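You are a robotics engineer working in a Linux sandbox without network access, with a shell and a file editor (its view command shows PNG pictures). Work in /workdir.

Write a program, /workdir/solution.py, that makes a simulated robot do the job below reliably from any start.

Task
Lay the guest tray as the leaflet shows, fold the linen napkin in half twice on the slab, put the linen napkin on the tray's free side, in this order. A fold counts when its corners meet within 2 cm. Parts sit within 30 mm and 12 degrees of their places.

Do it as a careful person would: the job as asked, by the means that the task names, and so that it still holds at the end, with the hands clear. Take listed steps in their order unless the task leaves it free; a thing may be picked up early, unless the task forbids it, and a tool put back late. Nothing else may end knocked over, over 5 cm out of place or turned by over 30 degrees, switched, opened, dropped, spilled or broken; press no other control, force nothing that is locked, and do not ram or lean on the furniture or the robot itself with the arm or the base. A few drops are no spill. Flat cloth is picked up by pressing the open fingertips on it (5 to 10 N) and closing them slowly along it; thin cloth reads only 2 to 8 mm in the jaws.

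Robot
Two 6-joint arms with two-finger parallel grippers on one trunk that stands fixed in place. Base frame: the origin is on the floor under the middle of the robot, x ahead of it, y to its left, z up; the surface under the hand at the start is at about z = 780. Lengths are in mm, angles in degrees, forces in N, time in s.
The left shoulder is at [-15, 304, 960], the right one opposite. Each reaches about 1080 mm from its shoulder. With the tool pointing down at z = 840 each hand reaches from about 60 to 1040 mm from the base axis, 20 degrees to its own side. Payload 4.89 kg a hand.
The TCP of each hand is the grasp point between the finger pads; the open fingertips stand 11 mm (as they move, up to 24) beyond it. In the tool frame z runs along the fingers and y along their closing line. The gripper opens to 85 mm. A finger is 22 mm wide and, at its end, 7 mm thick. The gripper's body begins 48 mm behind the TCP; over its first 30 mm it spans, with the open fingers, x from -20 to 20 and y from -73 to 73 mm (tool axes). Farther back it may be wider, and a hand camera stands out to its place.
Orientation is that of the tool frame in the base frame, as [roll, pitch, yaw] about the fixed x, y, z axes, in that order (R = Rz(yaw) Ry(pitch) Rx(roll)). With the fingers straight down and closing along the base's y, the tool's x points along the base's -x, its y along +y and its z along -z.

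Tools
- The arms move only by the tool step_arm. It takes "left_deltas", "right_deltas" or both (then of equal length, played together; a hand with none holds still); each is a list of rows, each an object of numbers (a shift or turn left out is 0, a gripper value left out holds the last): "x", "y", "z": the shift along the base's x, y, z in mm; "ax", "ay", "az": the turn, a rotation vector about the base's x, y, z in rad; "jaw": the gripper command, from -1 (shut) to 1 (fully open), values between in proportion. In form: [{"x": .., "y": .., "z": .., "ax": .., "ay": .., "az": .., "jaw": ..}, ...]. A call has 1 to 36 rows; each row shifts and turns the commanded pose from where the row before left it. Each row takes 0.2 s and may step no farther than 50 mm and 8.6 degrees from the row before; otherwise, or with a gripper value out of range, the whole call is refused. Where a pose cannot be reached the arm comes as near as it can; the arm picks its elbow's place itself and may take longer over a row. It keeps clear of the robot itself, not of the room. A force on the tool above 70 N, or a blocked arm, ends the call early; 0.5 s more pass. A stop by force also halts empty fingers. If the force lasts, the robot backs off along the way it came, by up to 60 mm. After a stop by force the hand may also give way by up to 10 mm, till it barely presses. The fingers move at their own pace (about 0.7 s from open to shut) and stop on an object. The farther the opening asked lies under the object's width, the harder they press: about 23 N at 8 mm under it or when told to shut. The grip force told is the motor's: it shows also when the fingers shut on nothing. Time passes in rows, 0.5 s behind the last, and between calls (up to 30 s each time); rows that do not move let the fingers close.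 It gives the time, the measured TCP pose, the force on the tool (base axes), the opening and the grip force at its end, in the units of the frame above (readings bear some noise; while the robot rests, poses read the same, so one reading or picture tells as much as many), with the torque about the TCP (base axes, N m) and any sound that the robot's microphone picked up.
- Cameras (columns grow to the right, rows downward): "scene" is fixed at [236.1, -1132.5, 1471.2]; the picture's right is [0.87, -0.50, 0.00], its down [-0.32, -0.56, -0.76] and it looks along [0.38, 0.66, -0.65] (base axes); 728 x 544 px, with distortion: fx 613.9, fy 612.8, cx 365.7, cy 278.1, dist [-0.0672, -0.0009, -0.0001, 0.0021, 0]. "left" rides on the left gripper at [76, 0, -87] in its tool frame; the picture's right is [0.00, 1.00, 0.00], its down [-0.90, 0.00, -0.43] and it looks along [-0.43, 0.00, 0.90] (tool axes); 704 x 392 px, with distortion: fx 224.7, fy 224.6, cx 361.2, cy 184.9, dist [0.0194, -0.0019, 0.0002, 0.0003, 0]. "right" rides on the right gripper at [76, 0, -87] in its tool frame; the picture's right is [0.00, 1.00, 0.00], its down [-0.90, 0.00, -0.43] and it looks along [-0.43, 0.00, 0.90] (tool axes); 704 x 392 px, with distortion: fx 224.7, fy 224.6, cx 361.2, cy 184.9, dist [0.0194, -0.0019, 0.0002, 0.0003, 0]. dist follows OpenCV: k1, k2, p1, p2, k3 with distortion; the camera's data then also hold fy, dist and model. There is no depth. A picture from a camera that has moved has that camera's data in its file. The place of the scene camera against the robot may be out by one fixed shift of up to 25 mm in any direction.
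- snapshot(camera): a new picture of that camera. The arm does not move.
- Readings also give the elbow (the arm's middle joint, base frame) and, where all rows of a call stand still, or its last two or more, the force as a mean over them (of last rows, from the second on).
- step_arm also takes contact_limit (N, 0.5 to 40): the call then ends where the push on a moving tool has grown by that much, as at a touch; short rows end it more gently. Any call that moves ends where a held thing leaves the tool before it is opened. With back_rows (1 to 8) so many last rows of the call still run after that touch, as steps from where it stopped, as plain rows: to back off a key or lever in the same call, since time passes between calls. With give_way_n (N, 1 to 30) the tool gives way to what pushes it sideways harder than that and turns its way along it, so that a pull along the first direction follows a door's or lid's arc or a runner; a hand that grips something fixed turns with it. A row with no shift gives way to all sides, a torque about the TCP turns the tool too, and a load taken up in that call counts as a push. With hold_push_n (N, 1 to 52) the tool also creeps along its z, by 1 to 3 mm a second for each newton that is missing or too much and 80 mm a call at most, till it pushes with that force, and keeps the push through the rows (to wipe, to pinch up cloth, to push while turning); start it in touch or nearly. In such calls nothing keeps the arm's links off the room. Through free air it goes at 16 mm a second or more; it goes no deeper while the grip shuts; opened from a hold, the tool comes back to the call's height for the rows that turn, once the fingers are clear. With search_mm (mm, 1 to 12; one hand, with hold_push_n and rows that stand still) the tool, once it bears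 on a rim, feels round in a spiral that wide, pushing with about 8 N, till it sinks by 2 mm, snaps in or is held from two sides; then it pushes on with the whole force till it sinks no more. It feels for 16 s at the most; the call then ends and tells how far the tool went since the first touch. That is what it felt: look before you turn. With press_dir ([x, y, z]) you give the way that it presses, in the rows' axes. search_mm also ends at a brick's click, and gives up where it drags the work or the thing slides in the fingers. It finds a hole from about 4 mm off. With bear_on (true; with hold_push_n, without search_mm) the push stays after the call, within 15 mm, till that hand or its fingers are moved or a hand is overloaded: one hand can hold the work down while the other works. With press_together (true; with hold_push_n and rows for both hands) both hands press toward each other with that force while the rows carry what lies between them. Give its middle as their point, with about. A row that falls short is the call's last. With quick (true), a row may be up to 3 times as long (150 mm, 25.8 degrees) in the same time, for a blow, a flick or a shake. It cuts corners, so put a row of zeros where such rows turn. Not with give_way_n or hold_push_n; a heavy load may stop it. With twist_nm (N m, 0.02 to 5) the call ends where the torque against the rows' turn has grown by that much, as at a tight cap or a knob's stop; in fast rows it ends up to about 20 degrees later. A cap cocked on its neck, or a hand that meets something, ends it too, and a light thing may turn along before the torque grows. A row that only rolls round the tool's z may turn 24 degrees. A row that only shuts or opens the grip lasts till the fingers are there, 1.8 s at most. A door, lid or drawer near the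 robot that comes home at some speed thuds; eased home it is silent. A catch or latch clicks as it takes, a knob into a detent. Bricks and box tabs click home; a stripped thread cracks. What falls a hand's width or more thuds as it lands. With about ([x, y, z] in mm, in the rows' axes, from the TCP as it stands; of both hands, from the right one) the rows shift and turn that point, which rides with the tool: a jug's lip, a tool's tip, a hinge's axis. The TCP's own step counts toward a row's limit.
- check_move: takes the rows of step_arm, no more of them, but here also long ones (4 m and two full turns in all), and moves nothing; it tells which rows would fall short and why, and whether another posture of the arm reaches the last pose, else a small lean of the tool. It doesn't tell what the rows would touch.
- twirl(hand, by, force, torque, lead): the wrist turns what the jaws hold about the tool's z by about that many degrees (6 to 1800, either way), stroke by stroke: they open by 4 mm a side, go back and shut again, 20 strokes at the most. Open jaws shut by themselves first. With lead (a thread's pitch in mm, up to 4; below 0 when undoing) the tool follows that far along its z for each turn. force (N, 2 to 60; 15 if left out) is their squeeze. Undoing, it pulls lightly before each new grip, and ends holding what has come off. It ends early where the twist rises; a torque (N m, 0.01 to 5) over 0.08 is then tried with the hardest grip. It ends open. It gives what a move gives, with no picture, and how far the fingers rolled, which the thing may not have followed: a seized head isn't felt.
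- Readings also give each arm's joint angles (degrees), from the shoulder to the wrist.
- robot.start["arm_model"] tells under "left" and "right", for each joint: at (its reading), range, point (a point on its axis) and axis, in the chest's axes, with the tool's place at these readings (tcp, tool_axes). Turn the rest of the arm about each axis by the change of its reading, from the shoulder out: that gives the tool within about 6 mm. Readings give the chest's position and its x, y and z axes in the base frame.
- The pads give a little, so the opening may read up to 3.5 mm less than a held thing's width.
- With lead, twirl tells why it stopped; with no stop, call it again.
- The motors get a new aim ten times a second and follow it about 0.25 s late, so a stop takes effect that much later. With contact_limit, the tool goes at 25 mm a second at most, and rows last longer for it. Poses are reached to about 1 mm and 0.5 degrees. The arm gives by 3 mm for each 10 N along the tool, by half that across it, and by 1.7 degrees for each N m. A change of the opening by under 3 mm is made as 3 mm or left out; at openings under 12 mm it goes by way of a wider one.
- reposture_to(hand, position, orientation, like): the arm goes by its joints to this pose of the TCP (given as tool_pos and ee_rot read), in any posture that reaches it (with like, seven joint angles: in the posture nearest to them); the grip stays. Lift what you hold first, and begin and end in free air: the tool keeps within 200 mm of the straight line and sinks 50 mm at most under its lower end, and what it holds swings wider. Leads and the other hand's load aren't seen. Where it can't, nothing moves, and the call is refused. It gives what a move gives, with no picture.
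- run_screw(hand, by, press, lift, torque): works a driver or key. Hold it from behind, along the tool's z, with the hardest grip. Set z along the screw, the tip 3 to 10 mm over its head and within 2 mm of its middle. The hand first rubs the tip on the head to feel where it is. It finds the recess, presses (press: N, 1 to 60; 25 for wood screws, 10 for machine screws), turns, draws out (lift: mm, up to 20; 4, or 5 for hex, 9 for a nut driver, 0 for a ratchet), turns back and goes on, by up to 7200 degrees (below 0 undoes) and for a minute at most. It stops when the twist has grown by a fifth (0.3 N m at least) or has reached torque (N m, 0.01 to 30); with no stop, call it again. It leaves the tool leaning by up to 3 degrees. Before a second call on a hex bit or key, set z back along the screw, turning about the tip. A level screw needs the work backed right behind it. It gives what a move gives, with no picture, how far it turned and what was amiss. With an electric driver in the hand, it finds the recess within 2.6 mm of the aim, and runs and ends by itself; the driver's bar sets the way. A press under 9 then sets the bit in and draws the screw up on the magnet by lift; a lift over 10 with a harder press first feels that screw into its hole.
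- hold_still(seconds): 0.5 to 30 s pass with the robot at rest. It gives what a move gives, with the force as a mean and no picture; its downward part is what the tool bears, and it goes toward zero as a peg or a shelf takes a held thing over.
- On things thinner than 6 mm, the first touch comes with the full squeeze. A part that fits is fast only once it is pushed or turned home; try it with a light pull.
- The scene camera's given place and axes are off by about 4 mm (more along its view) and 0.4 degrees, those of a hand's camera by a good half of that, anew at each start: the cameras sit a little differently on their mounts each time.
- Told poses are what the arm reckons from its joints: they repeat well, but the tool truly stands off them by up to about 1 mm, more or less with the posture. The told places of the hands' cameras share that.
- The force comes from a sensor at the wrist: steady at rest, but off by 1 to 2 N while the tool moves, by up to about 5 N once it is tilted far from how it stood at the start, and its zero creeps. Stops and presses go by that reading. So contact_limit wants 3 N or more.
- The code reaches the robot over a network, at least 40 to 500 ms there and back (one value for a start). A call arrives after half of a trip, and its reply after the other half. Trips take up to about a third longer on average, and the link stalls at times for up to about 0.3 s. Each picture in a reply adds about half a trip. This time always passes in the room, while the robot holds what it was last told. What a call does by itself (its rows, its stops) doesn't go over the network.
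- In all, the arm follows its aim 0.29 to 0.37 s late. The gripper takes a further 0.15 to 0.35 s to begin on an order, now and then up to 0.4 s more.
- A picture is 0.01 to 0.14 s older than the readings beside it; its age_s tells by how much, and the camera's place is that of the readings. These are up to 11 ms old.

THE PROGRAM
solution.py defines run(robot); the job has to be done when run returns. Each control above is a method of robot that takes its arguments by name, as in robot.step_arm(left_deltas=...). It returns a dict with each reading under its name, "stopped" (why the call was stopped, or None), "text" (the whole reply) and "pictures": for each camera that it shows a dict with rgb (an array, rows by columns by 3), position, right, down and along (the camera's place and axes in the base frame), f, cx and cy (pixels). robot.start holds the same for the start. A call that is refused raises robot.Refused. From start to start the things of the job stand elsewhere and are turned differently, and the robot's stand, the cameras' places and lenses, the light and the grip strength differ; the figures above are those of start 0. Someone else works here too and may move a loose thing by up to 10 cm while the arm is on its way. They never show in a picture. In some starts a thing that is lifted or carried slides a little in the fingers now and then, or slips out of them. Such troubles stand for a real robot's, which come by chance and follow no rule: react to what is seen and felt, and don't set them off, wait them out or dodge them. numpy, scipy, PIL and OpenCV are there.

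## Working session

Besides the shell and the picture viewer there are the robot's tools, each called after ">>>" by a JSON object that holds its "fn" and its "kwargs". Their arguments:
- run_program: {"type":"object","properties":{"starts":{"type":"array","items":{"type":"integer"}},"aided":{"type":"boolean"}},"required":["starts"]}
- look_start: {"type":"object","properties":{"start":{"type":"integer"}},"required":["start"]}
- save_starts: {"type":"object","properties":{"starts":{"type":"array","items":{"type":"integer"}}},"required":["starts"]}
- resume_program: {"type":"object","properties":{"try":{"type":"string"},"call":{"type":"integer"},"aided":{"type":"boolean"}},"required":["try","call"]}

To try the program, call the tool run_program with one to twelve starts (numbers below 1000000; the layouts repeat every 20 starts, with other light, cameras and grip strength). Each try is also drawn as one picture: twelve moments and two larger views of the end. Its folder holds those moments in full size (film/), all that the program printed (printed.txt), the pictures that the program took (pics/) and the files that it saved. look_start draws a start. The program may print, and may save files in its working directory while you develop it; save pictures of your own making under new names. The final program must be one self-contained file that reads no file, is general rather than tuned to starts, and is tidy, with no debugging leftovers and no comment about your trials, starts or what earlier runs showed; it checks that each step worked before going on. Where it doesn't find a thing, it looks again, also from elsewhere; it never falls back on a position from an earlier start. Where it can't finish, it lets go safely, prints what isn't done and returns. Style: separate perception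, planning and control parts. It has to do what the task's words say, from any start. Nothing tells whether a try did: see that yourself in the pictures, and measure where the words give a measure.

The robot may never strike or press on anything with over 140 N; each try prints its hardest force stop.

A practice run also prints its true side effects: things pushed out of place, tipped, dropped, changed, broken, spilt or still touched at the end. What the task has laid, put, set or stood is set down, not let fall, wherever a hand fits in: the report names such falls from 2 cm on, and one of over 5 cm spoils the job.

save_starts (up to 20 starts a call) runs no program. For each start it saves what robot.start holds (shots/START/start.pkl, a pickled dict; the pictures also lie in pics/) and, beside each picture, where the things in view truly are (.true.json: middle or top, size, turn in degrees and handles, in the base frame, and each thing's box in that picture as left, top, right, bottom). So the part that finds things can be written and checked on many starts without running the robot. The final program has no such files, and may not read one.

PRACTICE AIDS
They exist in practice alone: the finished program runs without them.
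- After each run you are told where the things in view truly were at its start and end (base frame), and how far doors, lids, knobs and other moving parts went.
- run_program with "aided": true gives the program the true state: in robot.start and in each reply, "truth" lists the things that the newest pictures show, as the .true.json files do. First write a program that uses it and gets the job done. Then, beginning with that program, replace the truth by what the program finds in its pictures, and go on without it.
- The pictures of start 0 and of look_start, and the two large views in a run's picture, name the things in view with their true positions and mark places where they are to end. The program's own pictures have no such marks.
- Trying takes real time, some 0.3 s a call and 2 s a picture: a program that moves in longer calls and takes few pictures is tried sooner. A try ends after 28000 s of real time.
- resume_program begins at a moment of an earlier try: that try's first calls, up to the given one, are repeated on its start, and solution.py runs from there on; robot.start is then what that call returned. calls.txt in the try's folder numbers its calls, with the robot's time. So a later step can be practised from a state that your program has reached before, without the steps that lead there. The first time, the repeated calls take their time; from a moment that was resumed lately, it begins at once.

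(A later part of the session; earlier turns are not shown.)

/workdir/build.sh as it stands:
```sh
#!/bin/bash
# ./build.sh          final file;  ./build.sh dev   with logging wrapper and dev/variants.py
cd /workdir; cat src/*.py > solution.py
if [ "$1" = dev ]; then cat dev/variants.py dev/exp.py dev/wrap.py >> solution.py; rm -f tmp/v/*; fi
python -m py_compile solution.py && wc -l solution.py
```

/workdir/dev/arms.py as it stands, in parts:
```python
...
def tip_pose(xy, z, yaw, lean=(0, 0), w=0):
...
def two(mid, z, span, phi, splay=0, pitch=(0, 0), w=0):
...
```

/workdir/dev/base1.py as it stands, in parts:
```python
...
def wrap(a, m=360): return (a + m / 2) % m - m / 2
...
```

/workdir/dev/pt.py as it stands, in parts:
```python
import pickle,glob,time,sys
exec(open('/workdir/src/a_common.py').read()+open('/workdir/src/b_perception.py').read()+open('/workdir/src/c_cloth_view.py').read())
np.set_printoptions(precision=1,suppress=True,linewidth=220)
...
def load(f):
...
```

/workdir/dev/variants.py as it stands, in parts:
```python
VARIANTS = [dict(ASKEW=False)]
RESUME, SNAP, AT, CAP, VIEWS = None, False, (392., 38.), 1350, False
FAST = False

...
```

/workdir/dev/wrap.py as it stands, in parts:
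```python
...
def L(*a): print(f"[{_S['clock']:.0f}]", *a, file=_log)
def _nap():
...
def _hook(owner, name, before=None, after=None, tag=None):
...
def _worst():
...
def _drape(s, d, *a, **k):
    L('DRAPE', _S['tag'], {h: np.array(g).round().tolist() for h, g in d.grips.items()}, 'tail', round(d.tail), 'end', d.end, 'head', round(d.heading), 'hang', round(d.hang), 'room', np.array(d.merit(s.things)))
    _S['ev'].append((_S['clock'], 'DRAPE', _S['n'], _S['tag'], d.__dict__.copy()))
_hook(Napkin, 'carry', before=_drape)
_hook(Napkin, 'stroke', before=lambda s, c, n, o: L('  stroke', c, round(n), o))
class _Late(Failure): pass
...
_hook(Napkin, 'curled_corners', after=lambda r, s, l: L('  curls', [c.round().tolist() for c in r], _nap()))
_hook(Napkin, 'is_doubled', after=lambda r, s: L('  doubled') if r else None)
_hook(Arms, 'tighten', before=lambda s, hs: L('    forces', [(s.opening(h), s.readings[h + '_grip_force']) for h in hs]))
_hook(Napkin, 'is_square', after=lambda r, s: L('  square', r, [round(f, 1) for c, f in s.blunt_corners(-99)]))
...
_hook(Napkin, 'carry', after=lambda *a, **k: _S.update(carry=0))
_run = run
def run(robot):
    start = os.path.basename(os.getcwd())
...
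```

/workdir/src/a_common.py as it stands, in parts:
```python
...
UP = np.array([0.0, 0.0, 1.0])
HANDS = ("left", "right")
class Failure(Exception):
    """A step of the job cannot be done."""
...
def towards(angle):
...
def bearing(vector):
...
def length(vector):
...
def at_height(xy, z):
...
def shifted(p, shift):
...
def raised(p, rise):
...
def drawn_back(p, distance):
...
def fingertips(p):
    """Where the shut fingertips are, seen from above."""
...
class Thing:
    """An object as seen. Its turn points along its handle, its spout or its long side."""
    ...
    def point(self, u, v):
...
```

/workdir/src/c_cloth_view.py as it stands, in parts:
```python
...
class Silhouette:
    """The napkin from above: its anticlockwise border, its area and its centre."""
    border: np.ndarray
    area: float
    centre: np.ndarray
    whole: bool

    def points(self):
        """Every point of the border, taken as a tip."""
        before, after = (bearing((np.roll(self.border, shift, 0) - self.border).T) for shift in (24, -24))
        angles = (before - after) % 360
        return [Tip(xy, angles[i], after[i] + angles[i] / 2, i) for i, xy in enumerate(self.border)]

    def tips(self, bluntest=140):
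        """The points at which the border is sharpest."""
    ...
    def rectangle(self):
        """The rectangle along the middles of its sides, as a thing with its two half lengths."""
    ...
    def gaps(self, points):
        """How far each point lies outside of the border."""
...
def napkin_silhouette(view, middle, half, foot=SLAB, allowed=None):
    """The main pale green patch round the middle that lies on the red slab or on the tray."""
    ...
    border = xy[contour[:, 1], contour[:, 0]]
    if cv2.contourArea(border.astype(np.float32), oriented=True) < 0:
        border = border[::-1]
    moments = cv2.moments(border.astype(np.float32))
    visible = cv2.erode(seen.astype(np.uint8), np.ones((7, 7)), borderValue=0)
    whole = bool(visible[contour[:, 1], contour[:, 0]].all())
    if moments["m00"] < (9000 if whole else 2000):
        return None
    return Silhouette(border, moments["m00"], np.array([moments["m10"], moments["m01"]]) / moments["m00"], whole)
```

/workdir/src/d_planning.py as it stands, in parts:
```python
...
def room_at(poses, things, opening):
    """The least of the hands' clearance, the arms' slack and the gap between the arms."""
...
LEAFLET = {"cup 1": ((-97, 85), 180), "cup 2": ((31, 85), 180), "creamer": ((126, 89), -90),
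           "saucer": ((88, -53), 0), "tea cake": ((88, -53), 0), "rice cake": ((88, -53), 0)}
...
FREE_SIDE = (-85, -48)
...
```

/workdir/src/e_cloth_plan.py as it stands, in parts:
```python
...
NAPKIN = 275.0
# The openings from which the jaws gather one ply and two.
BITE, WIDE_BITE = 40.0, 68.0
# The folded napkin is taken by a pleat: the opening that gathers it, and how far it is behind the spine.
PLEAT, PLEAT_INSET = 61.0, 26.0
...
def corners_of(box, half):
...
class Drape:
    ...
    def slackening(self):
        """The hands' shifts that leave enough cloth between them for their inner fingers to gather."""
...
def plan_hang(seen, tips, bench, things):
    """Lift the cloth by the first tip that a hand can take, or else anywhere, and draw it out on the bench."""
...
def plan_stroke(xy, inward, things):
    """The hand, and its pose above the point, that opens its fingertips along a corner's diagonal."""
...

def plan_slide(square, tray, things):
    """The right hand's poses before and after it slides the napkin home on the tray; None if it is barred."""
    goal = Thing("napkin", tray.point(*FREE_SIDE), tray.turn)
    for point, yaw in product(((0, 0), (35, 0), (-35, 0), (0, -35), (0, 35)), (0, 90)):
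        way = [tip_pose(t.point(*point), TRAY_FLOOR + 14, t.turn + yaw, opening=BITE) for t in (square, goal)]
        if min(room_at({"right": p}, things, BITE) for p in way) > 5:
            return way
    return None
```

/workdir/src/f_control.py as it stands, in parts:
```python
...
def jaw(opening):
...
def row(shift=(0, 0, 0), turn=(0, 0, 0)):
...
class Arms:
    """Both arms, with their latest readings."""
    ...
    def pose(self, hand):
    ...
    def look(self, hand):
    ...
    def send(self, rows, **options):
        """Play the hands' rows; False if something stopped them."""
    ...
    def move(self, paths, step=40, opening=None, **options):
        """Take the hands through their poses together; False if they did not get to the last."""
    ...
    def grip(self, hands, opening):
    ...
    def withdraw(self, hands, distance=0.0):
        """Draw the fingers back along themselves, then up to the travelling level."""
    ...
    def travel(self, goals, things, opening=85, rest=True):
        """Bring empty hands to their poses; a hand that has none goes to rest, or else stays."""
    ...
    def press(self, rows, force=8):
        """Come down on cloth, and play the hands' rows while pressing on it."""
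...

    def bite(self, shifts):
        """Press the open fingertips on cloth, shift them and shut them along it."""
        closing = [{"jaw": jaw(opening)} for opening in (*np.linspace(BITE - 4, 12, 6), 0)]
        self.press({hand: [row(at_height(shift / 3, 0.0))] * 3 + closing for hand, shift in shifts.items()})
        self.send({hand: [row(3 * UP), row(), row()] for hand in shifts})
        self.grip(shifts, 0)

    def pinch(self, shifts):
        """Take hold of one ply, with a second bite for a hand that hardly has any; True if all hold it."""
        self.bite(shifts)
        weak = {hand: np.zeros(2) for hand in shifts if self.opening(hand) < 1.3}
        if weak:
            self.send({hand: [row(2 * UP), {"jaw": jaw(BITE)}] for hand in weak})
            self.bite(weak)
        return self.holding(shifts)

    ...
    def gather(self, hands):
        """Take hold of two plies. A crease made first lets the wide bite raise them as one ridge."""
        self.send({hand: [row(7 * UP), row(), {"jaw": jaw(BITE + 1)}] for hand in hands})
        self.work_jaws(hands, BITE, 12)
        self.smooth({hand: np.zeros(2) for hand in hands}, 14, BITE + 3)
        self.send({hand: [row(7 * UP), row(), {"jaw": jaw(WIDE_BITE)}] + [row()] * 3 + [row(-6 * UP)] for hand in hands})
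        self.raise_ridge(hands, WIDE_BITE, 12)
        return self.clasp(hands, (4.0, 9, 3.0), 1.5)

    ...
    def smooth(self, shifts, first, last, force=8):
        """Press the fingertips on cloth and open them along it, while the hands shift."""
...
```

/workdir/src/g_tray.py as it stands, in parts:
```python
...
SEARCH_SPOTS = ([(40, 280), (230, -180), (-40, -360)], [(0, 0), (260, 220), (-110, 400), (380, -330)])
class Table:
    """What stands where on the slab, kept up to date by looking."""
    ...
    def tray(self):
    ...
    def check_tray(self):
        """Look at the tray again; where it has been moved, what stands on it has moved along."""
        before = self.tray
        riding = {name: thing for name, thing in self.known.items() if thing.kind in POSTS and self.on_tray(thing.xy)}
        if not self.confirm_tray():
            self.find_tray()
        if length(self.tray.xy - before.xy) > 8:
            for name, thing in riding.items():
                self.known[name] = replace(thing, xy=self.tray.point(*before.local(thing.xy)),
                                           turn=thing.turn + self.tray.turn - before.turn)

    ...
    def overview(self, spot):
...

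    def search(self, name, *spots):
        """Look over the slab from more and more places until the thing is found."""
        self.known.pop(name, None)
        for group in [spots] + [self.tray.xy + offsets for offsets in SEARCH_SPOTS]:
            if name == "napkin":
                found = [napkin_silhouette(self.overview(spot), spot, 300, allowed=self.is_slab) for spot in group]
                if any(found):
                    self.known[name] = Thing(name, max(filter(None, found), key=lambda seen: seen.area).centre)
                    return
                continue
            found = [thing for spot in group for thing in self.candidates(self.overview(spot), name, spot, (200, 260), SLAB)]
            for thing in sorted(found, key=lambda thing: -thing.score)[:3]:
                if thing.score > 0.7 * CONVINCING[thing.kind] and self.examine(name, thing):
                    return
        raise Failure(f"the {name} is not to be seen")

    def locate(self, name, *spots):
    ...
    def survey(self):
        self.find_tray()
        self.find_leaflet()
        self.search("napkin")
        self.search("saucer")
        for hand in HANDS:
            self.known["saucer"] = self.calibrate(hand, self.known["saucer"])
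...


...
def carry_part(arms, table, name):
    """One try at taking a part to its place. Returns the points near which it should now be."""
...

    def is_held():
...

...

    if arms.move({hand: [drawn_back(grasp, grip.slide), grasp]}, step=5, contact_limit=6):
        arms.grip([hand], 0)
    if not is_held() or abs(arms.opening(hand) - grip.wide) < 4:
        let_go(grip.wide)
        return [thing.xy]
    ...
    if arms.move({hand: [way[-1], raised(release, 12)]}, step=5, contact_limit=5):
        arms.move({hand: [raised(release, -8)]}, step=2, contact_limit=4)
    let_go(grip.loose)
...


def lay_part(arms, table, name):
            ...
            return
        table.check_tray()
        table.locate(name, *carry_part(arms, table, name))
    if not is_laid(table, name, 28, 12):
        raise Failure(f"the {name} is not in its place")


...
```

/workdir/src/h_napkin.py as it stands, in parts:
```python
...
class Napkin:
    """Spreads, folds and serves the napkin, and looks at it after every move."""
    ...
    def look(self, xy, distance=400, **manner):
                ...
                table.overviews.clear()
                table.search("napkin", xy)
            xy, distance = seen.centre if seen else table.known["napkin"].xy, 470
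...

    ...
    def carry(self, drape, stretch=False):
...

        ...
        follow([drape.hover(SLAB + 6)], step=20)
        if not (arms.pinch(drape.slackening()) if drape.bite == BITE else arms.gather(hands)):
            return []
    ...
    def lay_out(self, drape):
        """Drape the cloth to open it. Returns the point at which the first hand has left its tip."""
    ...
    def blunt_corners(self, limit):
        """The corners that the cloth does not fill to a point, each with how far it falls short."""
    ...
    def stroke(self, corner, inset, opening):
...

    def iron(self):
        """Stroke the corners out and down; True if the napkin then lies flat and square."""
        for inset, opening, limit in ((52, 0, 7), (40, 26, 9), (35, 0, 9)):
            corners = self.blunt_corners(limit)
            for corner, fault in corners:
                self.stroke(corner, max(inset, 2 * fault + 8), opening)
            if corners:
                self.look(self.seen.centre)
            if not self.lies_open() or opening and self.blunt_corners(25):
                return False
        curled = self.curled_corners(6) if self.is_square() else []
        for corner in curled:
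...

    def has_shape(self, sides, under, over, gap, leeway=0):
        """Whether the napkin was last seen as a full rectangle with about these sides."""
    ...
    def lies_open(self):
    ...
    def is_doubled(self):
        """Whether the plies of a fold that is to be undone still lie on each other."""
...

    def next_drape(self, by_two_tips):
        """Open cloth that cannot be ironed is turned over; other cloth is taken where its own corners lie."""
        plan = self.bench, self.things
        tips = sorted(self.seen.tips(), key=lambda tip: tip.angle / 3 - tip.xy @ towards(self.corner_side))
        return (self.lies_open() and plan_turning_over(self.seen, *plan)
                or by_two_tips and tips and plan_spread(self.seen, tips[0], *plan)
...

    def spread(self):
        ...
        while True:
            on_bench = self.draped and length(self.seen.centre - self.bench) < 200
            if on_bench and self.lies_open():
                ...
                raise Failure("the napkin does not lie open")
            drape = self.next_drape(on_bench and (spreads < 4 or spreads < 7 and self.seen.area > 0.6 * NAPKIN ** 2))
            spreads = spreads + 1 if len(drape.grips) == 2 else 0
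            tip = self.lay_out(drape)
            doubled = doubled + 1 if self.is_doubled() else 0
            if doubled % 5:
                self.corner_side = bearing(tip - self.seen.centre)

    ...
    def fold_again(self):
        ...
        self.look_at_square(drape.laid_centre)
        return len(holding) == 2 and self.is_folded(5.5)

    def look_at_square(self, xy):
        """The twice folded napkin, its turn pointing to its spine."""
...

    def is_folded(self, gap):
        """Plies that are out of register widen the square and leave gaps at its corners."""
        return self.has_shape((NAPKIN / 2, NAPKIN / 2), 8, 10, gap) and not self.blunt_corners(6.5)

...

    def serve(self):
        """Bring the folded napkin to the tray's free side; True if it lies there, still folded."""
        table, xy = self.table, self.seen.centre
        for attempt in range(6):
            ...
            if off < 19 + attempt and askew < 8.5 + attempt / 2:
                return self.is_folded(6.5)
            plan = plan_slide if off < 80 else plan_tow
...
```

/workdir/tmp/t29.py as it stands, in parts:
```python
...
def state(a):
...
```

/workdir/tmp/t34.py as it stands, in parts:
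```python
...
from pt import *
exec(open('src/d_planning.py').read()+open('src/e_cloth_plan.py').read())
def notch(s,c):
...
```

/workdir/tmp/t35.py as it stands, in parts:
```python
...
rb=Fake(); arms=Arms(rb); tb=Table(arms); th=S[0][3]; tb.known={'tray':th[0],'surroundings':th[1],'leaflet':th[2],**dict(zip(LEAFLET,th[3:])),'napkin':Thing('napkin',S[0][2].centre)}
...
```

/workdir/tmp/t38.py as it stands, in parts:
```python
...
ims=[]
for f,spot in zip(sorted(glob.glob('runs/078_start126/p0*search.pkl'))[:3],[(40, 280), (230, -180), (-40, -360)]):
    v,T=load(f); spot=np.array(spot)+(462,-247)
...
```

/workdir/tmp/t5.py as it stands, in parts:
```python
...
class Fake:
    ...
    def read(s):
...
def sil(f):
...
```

```bash
cd /workdir && python - <<'E'
import re
def sub(f,a,b):
    s=open(f).read(); assert s.count(a)==1,(f,a,s.count(a)); open(f,'w').write(s.replace(a,b))
# perception: greenness
f='src/c_cloth_view.py'
sub(f,'''    """The napkin from above: its anticlockwise border, its area and its centre."""
    border: np.ndarray
    area: float
    centre: np.ndarray
    whole: bool
''','''    """The napkin from above: its anticlockwise border, its area, its centre and how much green it shows."""
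    border: np.ndarray
    area: float
    centre: np.ndarray
    whole: bool
    green: float
''')
sub(f,'''    return Silhouette(border, moments["m00"], np.array([moments["m10"], moments["m01"]]) / moments["m00"], whole)
''','''    area = moments["m00"]
    centre = np.array([moments["m10"], moments["m01"]]) / area
    return Silhouette(border, area, centre, whole, area * np.mean(0.05 - red[patch > 0]))
''')
f='src/g_tray.py'
sub(f,'''    def search(self, name, *spots):
        """Look over the slab from more and more places until the thing is found."""
        self.known.pop(name, None)
        for group in [spots] + [self.tray.xy + offsets for offsets in SEARCH_SPOTS]:
            if name == "napkin":
                found = [napkin_silhouette(self.overview(spot), spot, 300, allowed=self.is_slab) for spot in group]
                if any(found):
                    self.known[name] = Thing(name, max(filter(None, found), key=lambda seen: seen.area).centre)
                    return
                continue
            found''','''    def search_groups(self, spots):
        return [spots] + [self.tray.xy + offsets for offsets in SEARCH_SPOTS]

    def search_napkin(self, *spots):
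        """Take the greenest patch for the napkin, since white china can look faintly green as well."""
        found = []
        for group in self.search_groups(spots):
            found += filter(None, (napkin_silhouette(self.overview(spot), spot, 300, allowed=self.is_slab)
                                   for spot in group))
            if any(seen.green > 1500 for seen in found):
                break
        if not found:
            raise Failure("the napkin is not to be seen")
        self.known["napkin"] = Thing("napkin", max(found, key=lambda seen: seen.green).centre)

    def search(self, name, *spots):
        """Look over the slab from more and more places until the part is found."""
        self.known.pop(name, None)
        for group in self.search_groups(spots):
            found''')
sub(f,'self.search("napkin")','self.search_napkin()')
sub(f,'''        if length(self.tray.xy - before.xy) > 8:''','''        if length(self.tray.point(150, 0) - before.point(150, 0)) + length(self.tray.xy - before.xy) > 14:''')
sub(f,'''    if arms.move({hand: [drawn_back(grasp, grip.slide), grasp]}, step=5, contact_limit=6):
        arms.grip([hand], 0)
''','''    arms.move({hand: [drawn_back(grasp, grip.slide), grasp]}, step=5, contact_limit=6)
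    if length(arms.pose(hand)[:3] - grasp[:3]) < 11:
        arms.grip([hand], 0)
''')
sub(f,'raised(release, -8)]}','raised(release, -30)]}')
sub(f,'''        table.check_tray()
        table.locate(name, *carry_part(arms, table, name))
''','''        table.check_tray()
        spots = carry_part(arms, table, name)
        table.check_tray()
        table.locate(name, *spots)
''')
f='src/f_control.py'
sub(f,'''    def bite(self, shifts):
        """Press the open fingertips on cloth, shift them and shut them along it."""
        closing = [{"jaw": jaw(opening)} for opening in (*np.linspace(BITE - 4, 12, 6), 0)]''','''    def bite(self, shifts, width):
        """Press the open fingertips on cloth, shift them and shut them along it."""
        closing = [{"jaw": jaw(opening)} for opening in (*np.linspace(width - 4, 12, int(width / 6)), 0)]''')
sub(f,'''    def pinch(self, shifts):''','''    def pinch(self, shifts, width):''')
sub(f,'''        self.bite(shifts)
''','''        self.bite(shifts, width)
''')
sub(f,'''            self.send({hand: [row(2 * UP), {"jaw": jaw(BITE)}] for hand in weak})
            self.bite(weak)''','''            self.send({hand: [row(2 * UP), {"jaw": jaw(width)}] for hand in weak})
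            self.bite(weak, width)''')
sub(f,'(4.0, 9, 3.0), 1.5)','(4.6, 9, 4.6, 9, 4.2, 9, 3.6, 9, 3.0), 1.5)')
f='src/e_cloth_plan.py'
sub(f,'''# The openings from which the jaws gather one ply and two.
BITE, WIDE_BITE = 40.0, 68.0''','''# The openings from which the jaws gather the top ply of several, a single ply, and two plies together.
NIP, BITE, WIDE_BITE = 29.0, 40.0, 68.0''')
f='src/h_napkin.py'
sub(f,'table.search("napkin", xy)','table.search_napkin(xy)')
sub(f,'(arms.pinch(drape.slackening()) if drape.bite == BITE else arms.gather(hands))','(arms.gather(hands) if drape.bite == WIDE_BITE else arms.pinch(drape.slackening(), drape.bite))')
sub(f,'''    def iron(self):
        """Stroke the corners out and down; True if the napkin then lies flat and square."""
        for inset, opening, limit in ((52, 0, 7), (40, 26, 9), (35, 0, 9)):
            corners = self.blunt_corners(limit)
            for corner, fault in corners:
                self.stroke(corner, max(inset, 2 * fault + 8), opening)
            if corners:
                self.look(self.seen.centre)
            if not self.lies_open() or opening and self.blunt_corners(25):
                return False
''','''    def brush(self, corner, depth):
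        """Pass the shut fingertips outward just above the cloth, so that they lay a flap over, and press it."""
        inward = bearing(self.seen.centre - corner)
        for hand, above in plan_stroke(corner + (2 * depth + 14) * towards(inward), inward, self.things).items():
            low = raised(above, -64)
            self.arms.travel({hand: above}, self.things, 0)
            self.arms.move({hand: [raised(low, 12), low, shifted(low, at_height((depth + 26) * -towards(inward), 0.0))]},
                           step=10, contact_limit=12)
            self.arms.press({hand: [row()]}, 5)
            self.arms.withdraw([hand], 30)

    def brush_flaps(self):
        corners = corners_of(*self.seen.rectangle())
        flaps = [(corner, gap) for corner, gap in zip(corners, self.seen.gaps(corners)) if 16 < gap < 55]
        for corner, gap in flaps:
            self.brush(corner, gap)
        if flaps:
            self.look(self.seen.centre)

    def iron(self):
        """Stroke the corners out and down; True if the napkin then lies flat and square."""
        self.brush_flaps()
        for inset, opening, limit in ((52, 0, 7), (40, 26, 9), (35, 0, 9)):
            if not self.lies_open() or self.blunt_corners(28):
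                return False
            corners = self.blunt_corners(limit)
            for corner, fault in corners:
                self.stroke(corner, max(inset, 2 * fault + 8), opening)
            if corners:
                self.look(self.seen.centre)
''')
sub(f,'''    def next_drape(self, by_two_tips):
        """Open cloth that cannot be ironed is turned over; other cloth is taken where its own corners lie."""
        plan = self.bench, self.things
        tips = sorted(self.seen.tips(), key=lambda tip: tip.angle / 3 - tip.xy @ towards(self.corner_side))
''','''    def next_drape(self, by_two_tips, doubled):
        """Open cloth that cannot be ironed is turned over; other cloth is taken where its own corners lie.

        Folded cloth is nipped by its top ply, and each time beside the crease that the last nip has left.
        """
        plan = self.bench, self.things
        tips = sorted(self.seen.tips(), key=lambda tip: tip.angle / 3 - tip.xy @ towards(self.corner_side))
        if self.is_doubled():
            tips = [replace(tip, xy=tip.xy + 14 * (doubled % 3) * towards(tip.inward)) for tip in tips]
            return replace(plan_hang(self.seen, tips, *plan), bite=NIP)
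''')
sub(f,'self.bench) < 200','self.bench) < 150')
sub(f,'''            drape = self.next_drape(on_bench and (spreads < 4 or spreads < 7 and self.seen.area > 0.6 * NAPKIN ** 2))
            spreads = spreads + 1 if len(drape.grips) == 2 else 0
            tip = self.lay_out(drape)
            doubled = doubled + 1 if self.is_doubled() else 0
            if doubled % 5:
''','''            by_two_tips = on_bench and spreads < (7 if self.seen.area > 0.6 * NAPKIN ** 2 else 4)
            drape, was_open = self.next_drape(by_two_tips, doubled), self.lies_open()
            spreads = spreads + 1 if len(drape.grips) == 2 else 0
            tip = self.lay_out(drape)
            if was_open and not self.lies_open():
                self.brush_flaps()
            doubled = doubled + 1 if self.is_doubled() else 0
            if doubled % 4:
''')
sub(f,'''    def is_folded(self, gap):
        """Plies that are out of register widen the square and leave gaps at its corners."""
        return self.has_shape((NAPKIN / 2, NAPKIN / 2), 8, 10, gap) and not self.blunt_corners(6.5)''','''    def is_folded(self, under, gap):
        """Plies that are out of register widen the square and leave gaps at its corners."""
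        return self.has_shape((NAPKIN / 2, NAPKIN / 2), under, 10, gap) and not self.blunt_corners(6.5)''')
sub(f,'self.is_folded(5.5)','self.is_folded(8, 5.5)')
sub(f,'self.is_folded(6.5)','self.is_folded(15, 6.5)')
E
awk '/DONE fold_again True/{f=1} f{print} /DONE serve/{f=0}' runs/078_start121/log.txt | grep seen | cut -c1-200; cat tmp/t34.py | head -30; cat tmp/t35.py
```

```text
[645]   seen 52 area 0.26 True rect [352.9 124.3] 90.6 [139.8 138.3] gaps [ 4.5  1.2  2.1 -1. ] [[287, 196, 784], [290, 192, 789], [282, 182, 786], [290, 195, 783]]
[688]   seen 54 area 0.23 True rect [ 344.9 -178.2] 87.8 [139.9 126.4] gaps [6.3 5.1 5.4 8.5] [[291, -101, 784], [292, -109, 789], [296, -107, 784], [299, -102, 785]]
import sys; sys.path.insert(0,'/workdir/dev')
from pt import *
exec(open('src/d_planning.py').read()+open('src/e_cloth_plan.py').read())
def notch(s,c):
    hull=cv2.convexHull(s.border.astype(np.float32))
    P=s.border[length(s.border-c)<30]
    return max([cv2.pointPolygonTest(hull,tuple(map(float,p)),True) for p in P],default=30)
R=[]
for b in sys.argv[1:]:
  for d in sorted(glob.glob(f'runs/{b}_start*')):
    F=sorted(glob.glob(d+'/p*_right_serve.pkl')+glob.glob(d+'/p*_right_fold_again.pkl'))
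    last=None
    for f in F:
        v,T=load(f); n=[t for t in T if t['name']=='linen napkin']
        if not n: continue
        n=n[0]; c=np.array(n['centre'][:2]); own=np.array(n['own_corners']); W=length(own[:,None]-own).max()
        if W>70 or (last is not None and abs(own-last).max()<1): continue
        last=own
        tr=truth(T,'tray'); on=bool(tr) and (abs(tr[0].local(c))<(216,152)).all()
        s=napkin_silhouette(v,c,300,783. if on else SLAB)
        if not s or not s.whole: continue
        box,h=s.rectangle(); C=corners_of(box,h); k=np.argmin(length(C-own.mean(0)[:2])); g=s.gaps(C); N=np.array([notch(s,x) for x in C])
        R.append((W,f"{d[5:8]} {d[-3:]} {'tray' if on else 'slab'} W {W:4.0f} flat {length(own[:,None,:2]-own[:,:2]).max():3.0f} sides {2*h} gap open {g[k]:4.1f} max {g.max():4.1f} notch open {N[k]:4.1f} max {N.max():4.1f} fault {max(g+[(s.bluntness(x)-20)/4 for x in C]):4.1f}"))
for W,l in sorted(R): print(l)
# dry run of Napkin with a fake robot and saved silhouettes
import sys; sys.path.insert(0,'/workdir/tmp')
from t29 import *
exec(''.join(open(f'src/{n}').read() for n in ('f_control.py','g_tray.py','h_napkin.py')))
src=open('tmp/t5.py').read(); exec(src[src.index('class Fake'):src.index('def sil(')].replace("r={'stopped':None}","r={'stopped':None,'clock':getattr(s,'t',0)}").replace("h+'_width':max(w,2),","h+'_width':max(w,2),h+'_grip_force':20. if w<9 else 0.,"))
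log=open('runs/077_start113/log.txt').read()
ns=re.findall(r' seen (\d+) ',log); S=[state(f'077s113:{n}') for n in ns]
rb=Fake(); arms=Arms(rb); tb=Table(arms); th=S[0][3]; tb.known={'tray':th[0],'surroundings':th[1],'leaflet':th[2],**dict(zip(LEAFLET,th[3:])),'napkin':Thing('napkin',S[0][2].centre)}
tb.check_tray=lambda:None
N=Napkin(arms,tb); it=iter(zip(ns,S))
def look(*a,**k):
    n,s=next(it); N.seen=s[2]; print(' look',n,round(rb.t),round(N.seen.area/275**2,2),round(N.corner_side)); return N.seen
N.look=look; tb.look_at=lambda *a,**k:S[7][0] if a[0][1]>N.seen.centre[1] else S[8][0]
for f in ('iron','fold_once','fold_again','serve','is_doubled','curled_corners'):
    def w(f=f,g=getattr(N,f)):
        def h(*a): r=g(*a); print('  ',f,r); return r
        return h
    setattr(N,f,w())
try: N.fold_and_serve()
except StopIteration: print('out of pictures')
```

```bash
cd /workdir && python - <<'E'
def sub(f,a,b):
    s=open(f).read(); assert s.count(a)==1,(f,a,s.count(a)); open(f,'w').write(s.replace(a,b))
f='src/h_napkin.py'
sub(f,'''            low = raised(above, -64)
            self.arms.travel({hand: above}, self.things, 0)
            self.arms.move({hand: [raised(low, 12), low, shifted(low, at_height((depth + 26) * -towards(inward), 0.0))]},
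                           step=10, contact_limit=12)
''','''            low, outward = raised(above, -64), at_height(-towards(inward), 0.0)
            self.arms.travel({hand: above}, self.things, 0)
            self.arms.move({hand: [raised(low, 8)]}, step=20)
            self.arms.move({hand: [low, shifted(low, (depth + 26) * outward)]}, step=5, contact_limit=12)
''')
sub(f,'''    def serve(self):
        """Bring the folded napkin to the tray's free side; True if it lies there, still folded."""
''','''    def flatten(self, square):
        """Stroke out what is left of the pleat; True if the napkin then lies neatly folded."""
        arms, low = self.arms, plan_flattening(square, self.things)
        if low is None:
            return False
        arms.travel({"right": raised(low, 46)}, self.things, BITE)
        arms.move({"right": [low]}, step=15)
        arms.smooth({"right": np.zeros(2)}, BITE, PLEAT + 16, 6)
        arms.withdraw(["right"], 50)
        self.look_at_square(square.xy)
        return self.is_folded(12, 6.5)

    def serve(self):
        """Bring the folded napkin to the tray's free side; True if it lies there, still folded."""
''')
sub(f,'return self.is_folded(15, 6.5)','return self.is_folded(8, 6.5) or self.flatten(square)')
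f='src/e_cloth_plan.py'
sub(f,'''def plan_slide(square''','''def plan_flattening(square, things):
    """The right hand's pose astride the pleat's ridge; None if the open jaws have no room there."""
    low = tip_pose(square.point(NAPKIN / 4 - PLEAT_INSET - 10, 0), square.foot + 14, square.turn, opening=BITE)
    return low if room_at({"right": raised(low, -10)}, things, PLEAT + 16) > 0 else None


def plan_slide(square''')
f='dev/wrap.py'
sub(f,"_hook(Napkin, 'stroke',","_hook(Napkin, 'brush', before=lambda s, c, d: L('  brush', c, round(d)), after=lambda r, *a: L('   brushed', _nap()))\n_hook(Napkin, 'flatten', after=lambda r, *a: L('  flattened', r, _nap(), 'W', _worst()))\n_hook(Table, 'search_napkin', after=lambda r, s, *a: L('napkin at', s.known['napkin'].xy), tag='search')\n_hook(Napkin, 'stroke',")
sub(f,"_hook(Napkin, 'is_doubled', after=lambda r, s: L('  doubled') if r else None)\n","")
sub(f,"'hang', round(d.hang),","'hang', round(d.hang), 'bite', d.bite,")
sub(f,"_run = run\n","""_serve = Napkin.serve
def _again(s):
    r = _serve(s)
    if r and _S['clock'] < AGAIN and not _S.get('again'): _S['again'] = 1; L('FORCED RECOVERY'); return False
    return r
Napkin.serve = _again
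_run = run
""")
f='dev/variants.py'
sub(f,"1350, False\nFAST = False","880, False\nimport os\nAGAIN = 760\nFAST = not os.getcwd().endswith(('120', '126'))")
E
./build.sh dev && python tmp/t35.py | tail -40 && python - <<'E'
import sys; sys.path.insert(0,'/workdir/tmp')
from t29 import *
exec(''.join(open(f'src/{n}').read() for n in ('f_control.py','g_tray.py','h_napkin.py')))
src=open('tmp/t5.py').read(); exec(src[src.index('class Fake'):src.index('def sil(')].replace("r={'stopped':None}","r={'stopped':None,'clock':getattr(s,'t',0)}").replace("h+'_width':max(w,2),","h+'_width':max(w,2),h+'_grip_force':20. if w<9 else 0.,"))
for key in ('078s125:62','078s125:59','078s131:47','078s124:53','078s124:51','078s121:54'):
    S=state(key); rb=Fake(); arms=Arms(rb); tb=Table(arms); th=S[3]; tb.known={'tray':th[0],'surroundings':th[1],'leaflet':th[2],**dict(zip(LEAFLET,th[3:])),'napkin':Thing('napkin',S[2].centre)}
    N=Napkin(arms,tb); N.seen=S[2]; N.look=lambda *a,**k:N.seen; N.creased=True; N.spine=-90
    b=N.brush
    def br(c,d): b(c,d); print('   brush',c,d,rb.t, {h:fingertips(arms.pose(h)) for h in HANDS})
    N.brush=br; print(key,N.is_doubled(),N.seen.green)
    if not N.is_doubled(): N.brush_flaps()
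    else:
        for k in range(3): d=N.next_drape(True,k); print(d.grips,d.bite); N.lay_out(d)
    if '121' in key: print(N.flatten(N.look_at_square(N.seen.centre)), plan_flattening(N.look_at_square(N.seen.centre),N.things))
E
```

```text
1825 solution.py
 look 39 0 0.25 90
   is_doubled False
 look 40 31 0.52 305
   is_doubled False
   is_doubled False
 look 41 66 0.97 180
   is_doubled False
 look 43 79 0.98 180
 look 44 88 0.99 180
 look 46 96 0.99 180
 look 47 104 0.84 180
   iron False
   is_doubled False
 look 48 142 0.96 360
   is_doubled False
 look 50 154 0.96 360
   iron False
   is_doubled False
 look 51 190 0.98 360
   is_doubled False
 look 52 203 0.99 360
   curled_corners [[446.9 317.4]
 [753.8  80.2]]
 look 56 224 0.99 360
   iron True
 look 57 224 0.99 360
 look 58 224 0.5 360
 look 63 246 0.5 202
   fold_once True
 look 64 246 0.51 202
 look 65 246 0.26 202
 look 67 277 0.26 -227
   fold_again True
078s125:62 False 6650.2207
   brush [453.7 -28.4] 31.293470912971024 12.0 {'left': array([474.5,  -8.4]), 'right': array([ 420., -540.])}
078s125:59 False 5655.195
   brush [522.6 -67.6] 23.031166804483174 11.6 {'left': array([527.4, -57.7]), 'right': array([ 420., -540.])}
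   brush [737.5 -19.6] 17.492431640625 21.8 {'left': array([733.2, -16.2]), 'right': array([ 420., -540.])}
   brush [679.5 239.8] 30.80511659441671 33.0 {'left': array([666.2, 214.9]), 'right': array([ 420., -540.])}
078s131:47 False 5470.5776
   brush [466.2  55.2] 18.39554670726977 11.0 {'left': array([470.1,  60.3]), 'right': array([ 420., -540.])}
078s124:53 True 3718.1748
{'left': (np.float64(514.41505562165), np.float64(259.3659171751071), np.float64(20.31422666565799))} 29.0
{'left': (np.float64(650.0101933243595), np.float64(81.35094821101781), np.float64(13.122928968001652))} 29.0
{'left': (np.float64(662.7741223890426), np.float64(129.8342839925165), np.float64(-65.3767147076252))} 29.0
078s124:51 True 2668.8276
{'left': (np.float64(514.8180175789349), np.float64(127.42788724063568), np.float64(42.6304638407435))} 29.0
{'left': (np.float64(593.2462857718756), np.float64(34.45819483683509), np.float64(-133.80702798480556))} 29.0
{'left': (np.float64(583.142831244745), np.float64(44.149438648555346), np.float64(-133.8070279848056))} 29.0Traceback (most recent call last):
  File "/workdir/tmp/t35.py", line 19, in <module>
    try: N.fold_and_serve()
         ~~~~~~~~~~~~~~~~^^
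  File "<string>", line 712, in fold_and_serve
  File "/workdir/tmp/t35.py", line 16, in h
    def h(*a): r=g(*a); print('  ',f,r); return r
                 ~^^^^
  File "<string>", line 697, in serve
  File "<string>", line 652, in look_at_square
  File "/workdir/tmp/t35.py", line 12, in look
    n,s=next(it); N.seen=s[2]; print(' look',n,round(rb.t),round(N.seen.area/275**2,2),round(N.corner_side)); return N.seen
                                                                 ^^^^^^^^^^^
AttributeError: 'NoneType' object has no attribute 'area'
Traceback (most recent call last):
  File "<stdin>", line 6, in <module>
AttributeError: 'NoneType' object has no attribute 'centre'
```

```bash
cd /workdir && python - <<'E'
import sys; sys.path.insert(0,'/workdir/tmp')
from t29 import *
exec(''.join(open(f'src/{n}').read() for n in ('f_control.py','g_tray.py','h_napkin.py')))
src=open('tmp/t5.py').read(); exec(src[src.index('class Fake'):src.index('def sil(')].replace("r={'stopped':None}","r={'stopped':None,'clock':getattr(s,'t',0)}").replace("h+'_width':max(w,2),","h+'_width':max(w,2),h+'_grip_force':20. if w<9 else 0.,"))
S=state('078s124:51'); rb=Fake(); arms=Arms(rb); tb=Table(arms); th=S[3]; tb.known={'tray':th[0],'surroundings':th[1],'leaflet':th[2],**dict(zip(LEAFLET,th[3:])),'napkin':Thing('napkin',S[2].centre)}
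N=Napkin(arms,tb); N.seen=S[2]; N.look=lambda *a,**k:N.seen; N.creased=True; N.spine=-90
sq=Thing('napkin',tb.tray.point(*FREE_SIDE),tb.tray.turn,783.)
print(N.flatten(sq), plan_flattening(sq,N.things), rb.t)
views=iter([load(f)[0] for f in sorted(glob.glob('runs/078_start126/p0*search.pkl'))[:3]])
tb=Table(arms); tb.known={'tray':Thing('tray',np.array([461.7,-246.9]),-86)}; tb.look_at=lambda *a,**k:next(views)
tb.search_napkin(); print(tb.known['napkin'])
E
./build.sh dev
```

```text
False [ 550.7 -256.8  819.6  -91.     0.     0. ] 9.5
Thing(kind='napkin', xy=array([ 389.1, -600.3]), turn=0.0, foot=780.0, score=1.0)
1825 solution.py
```

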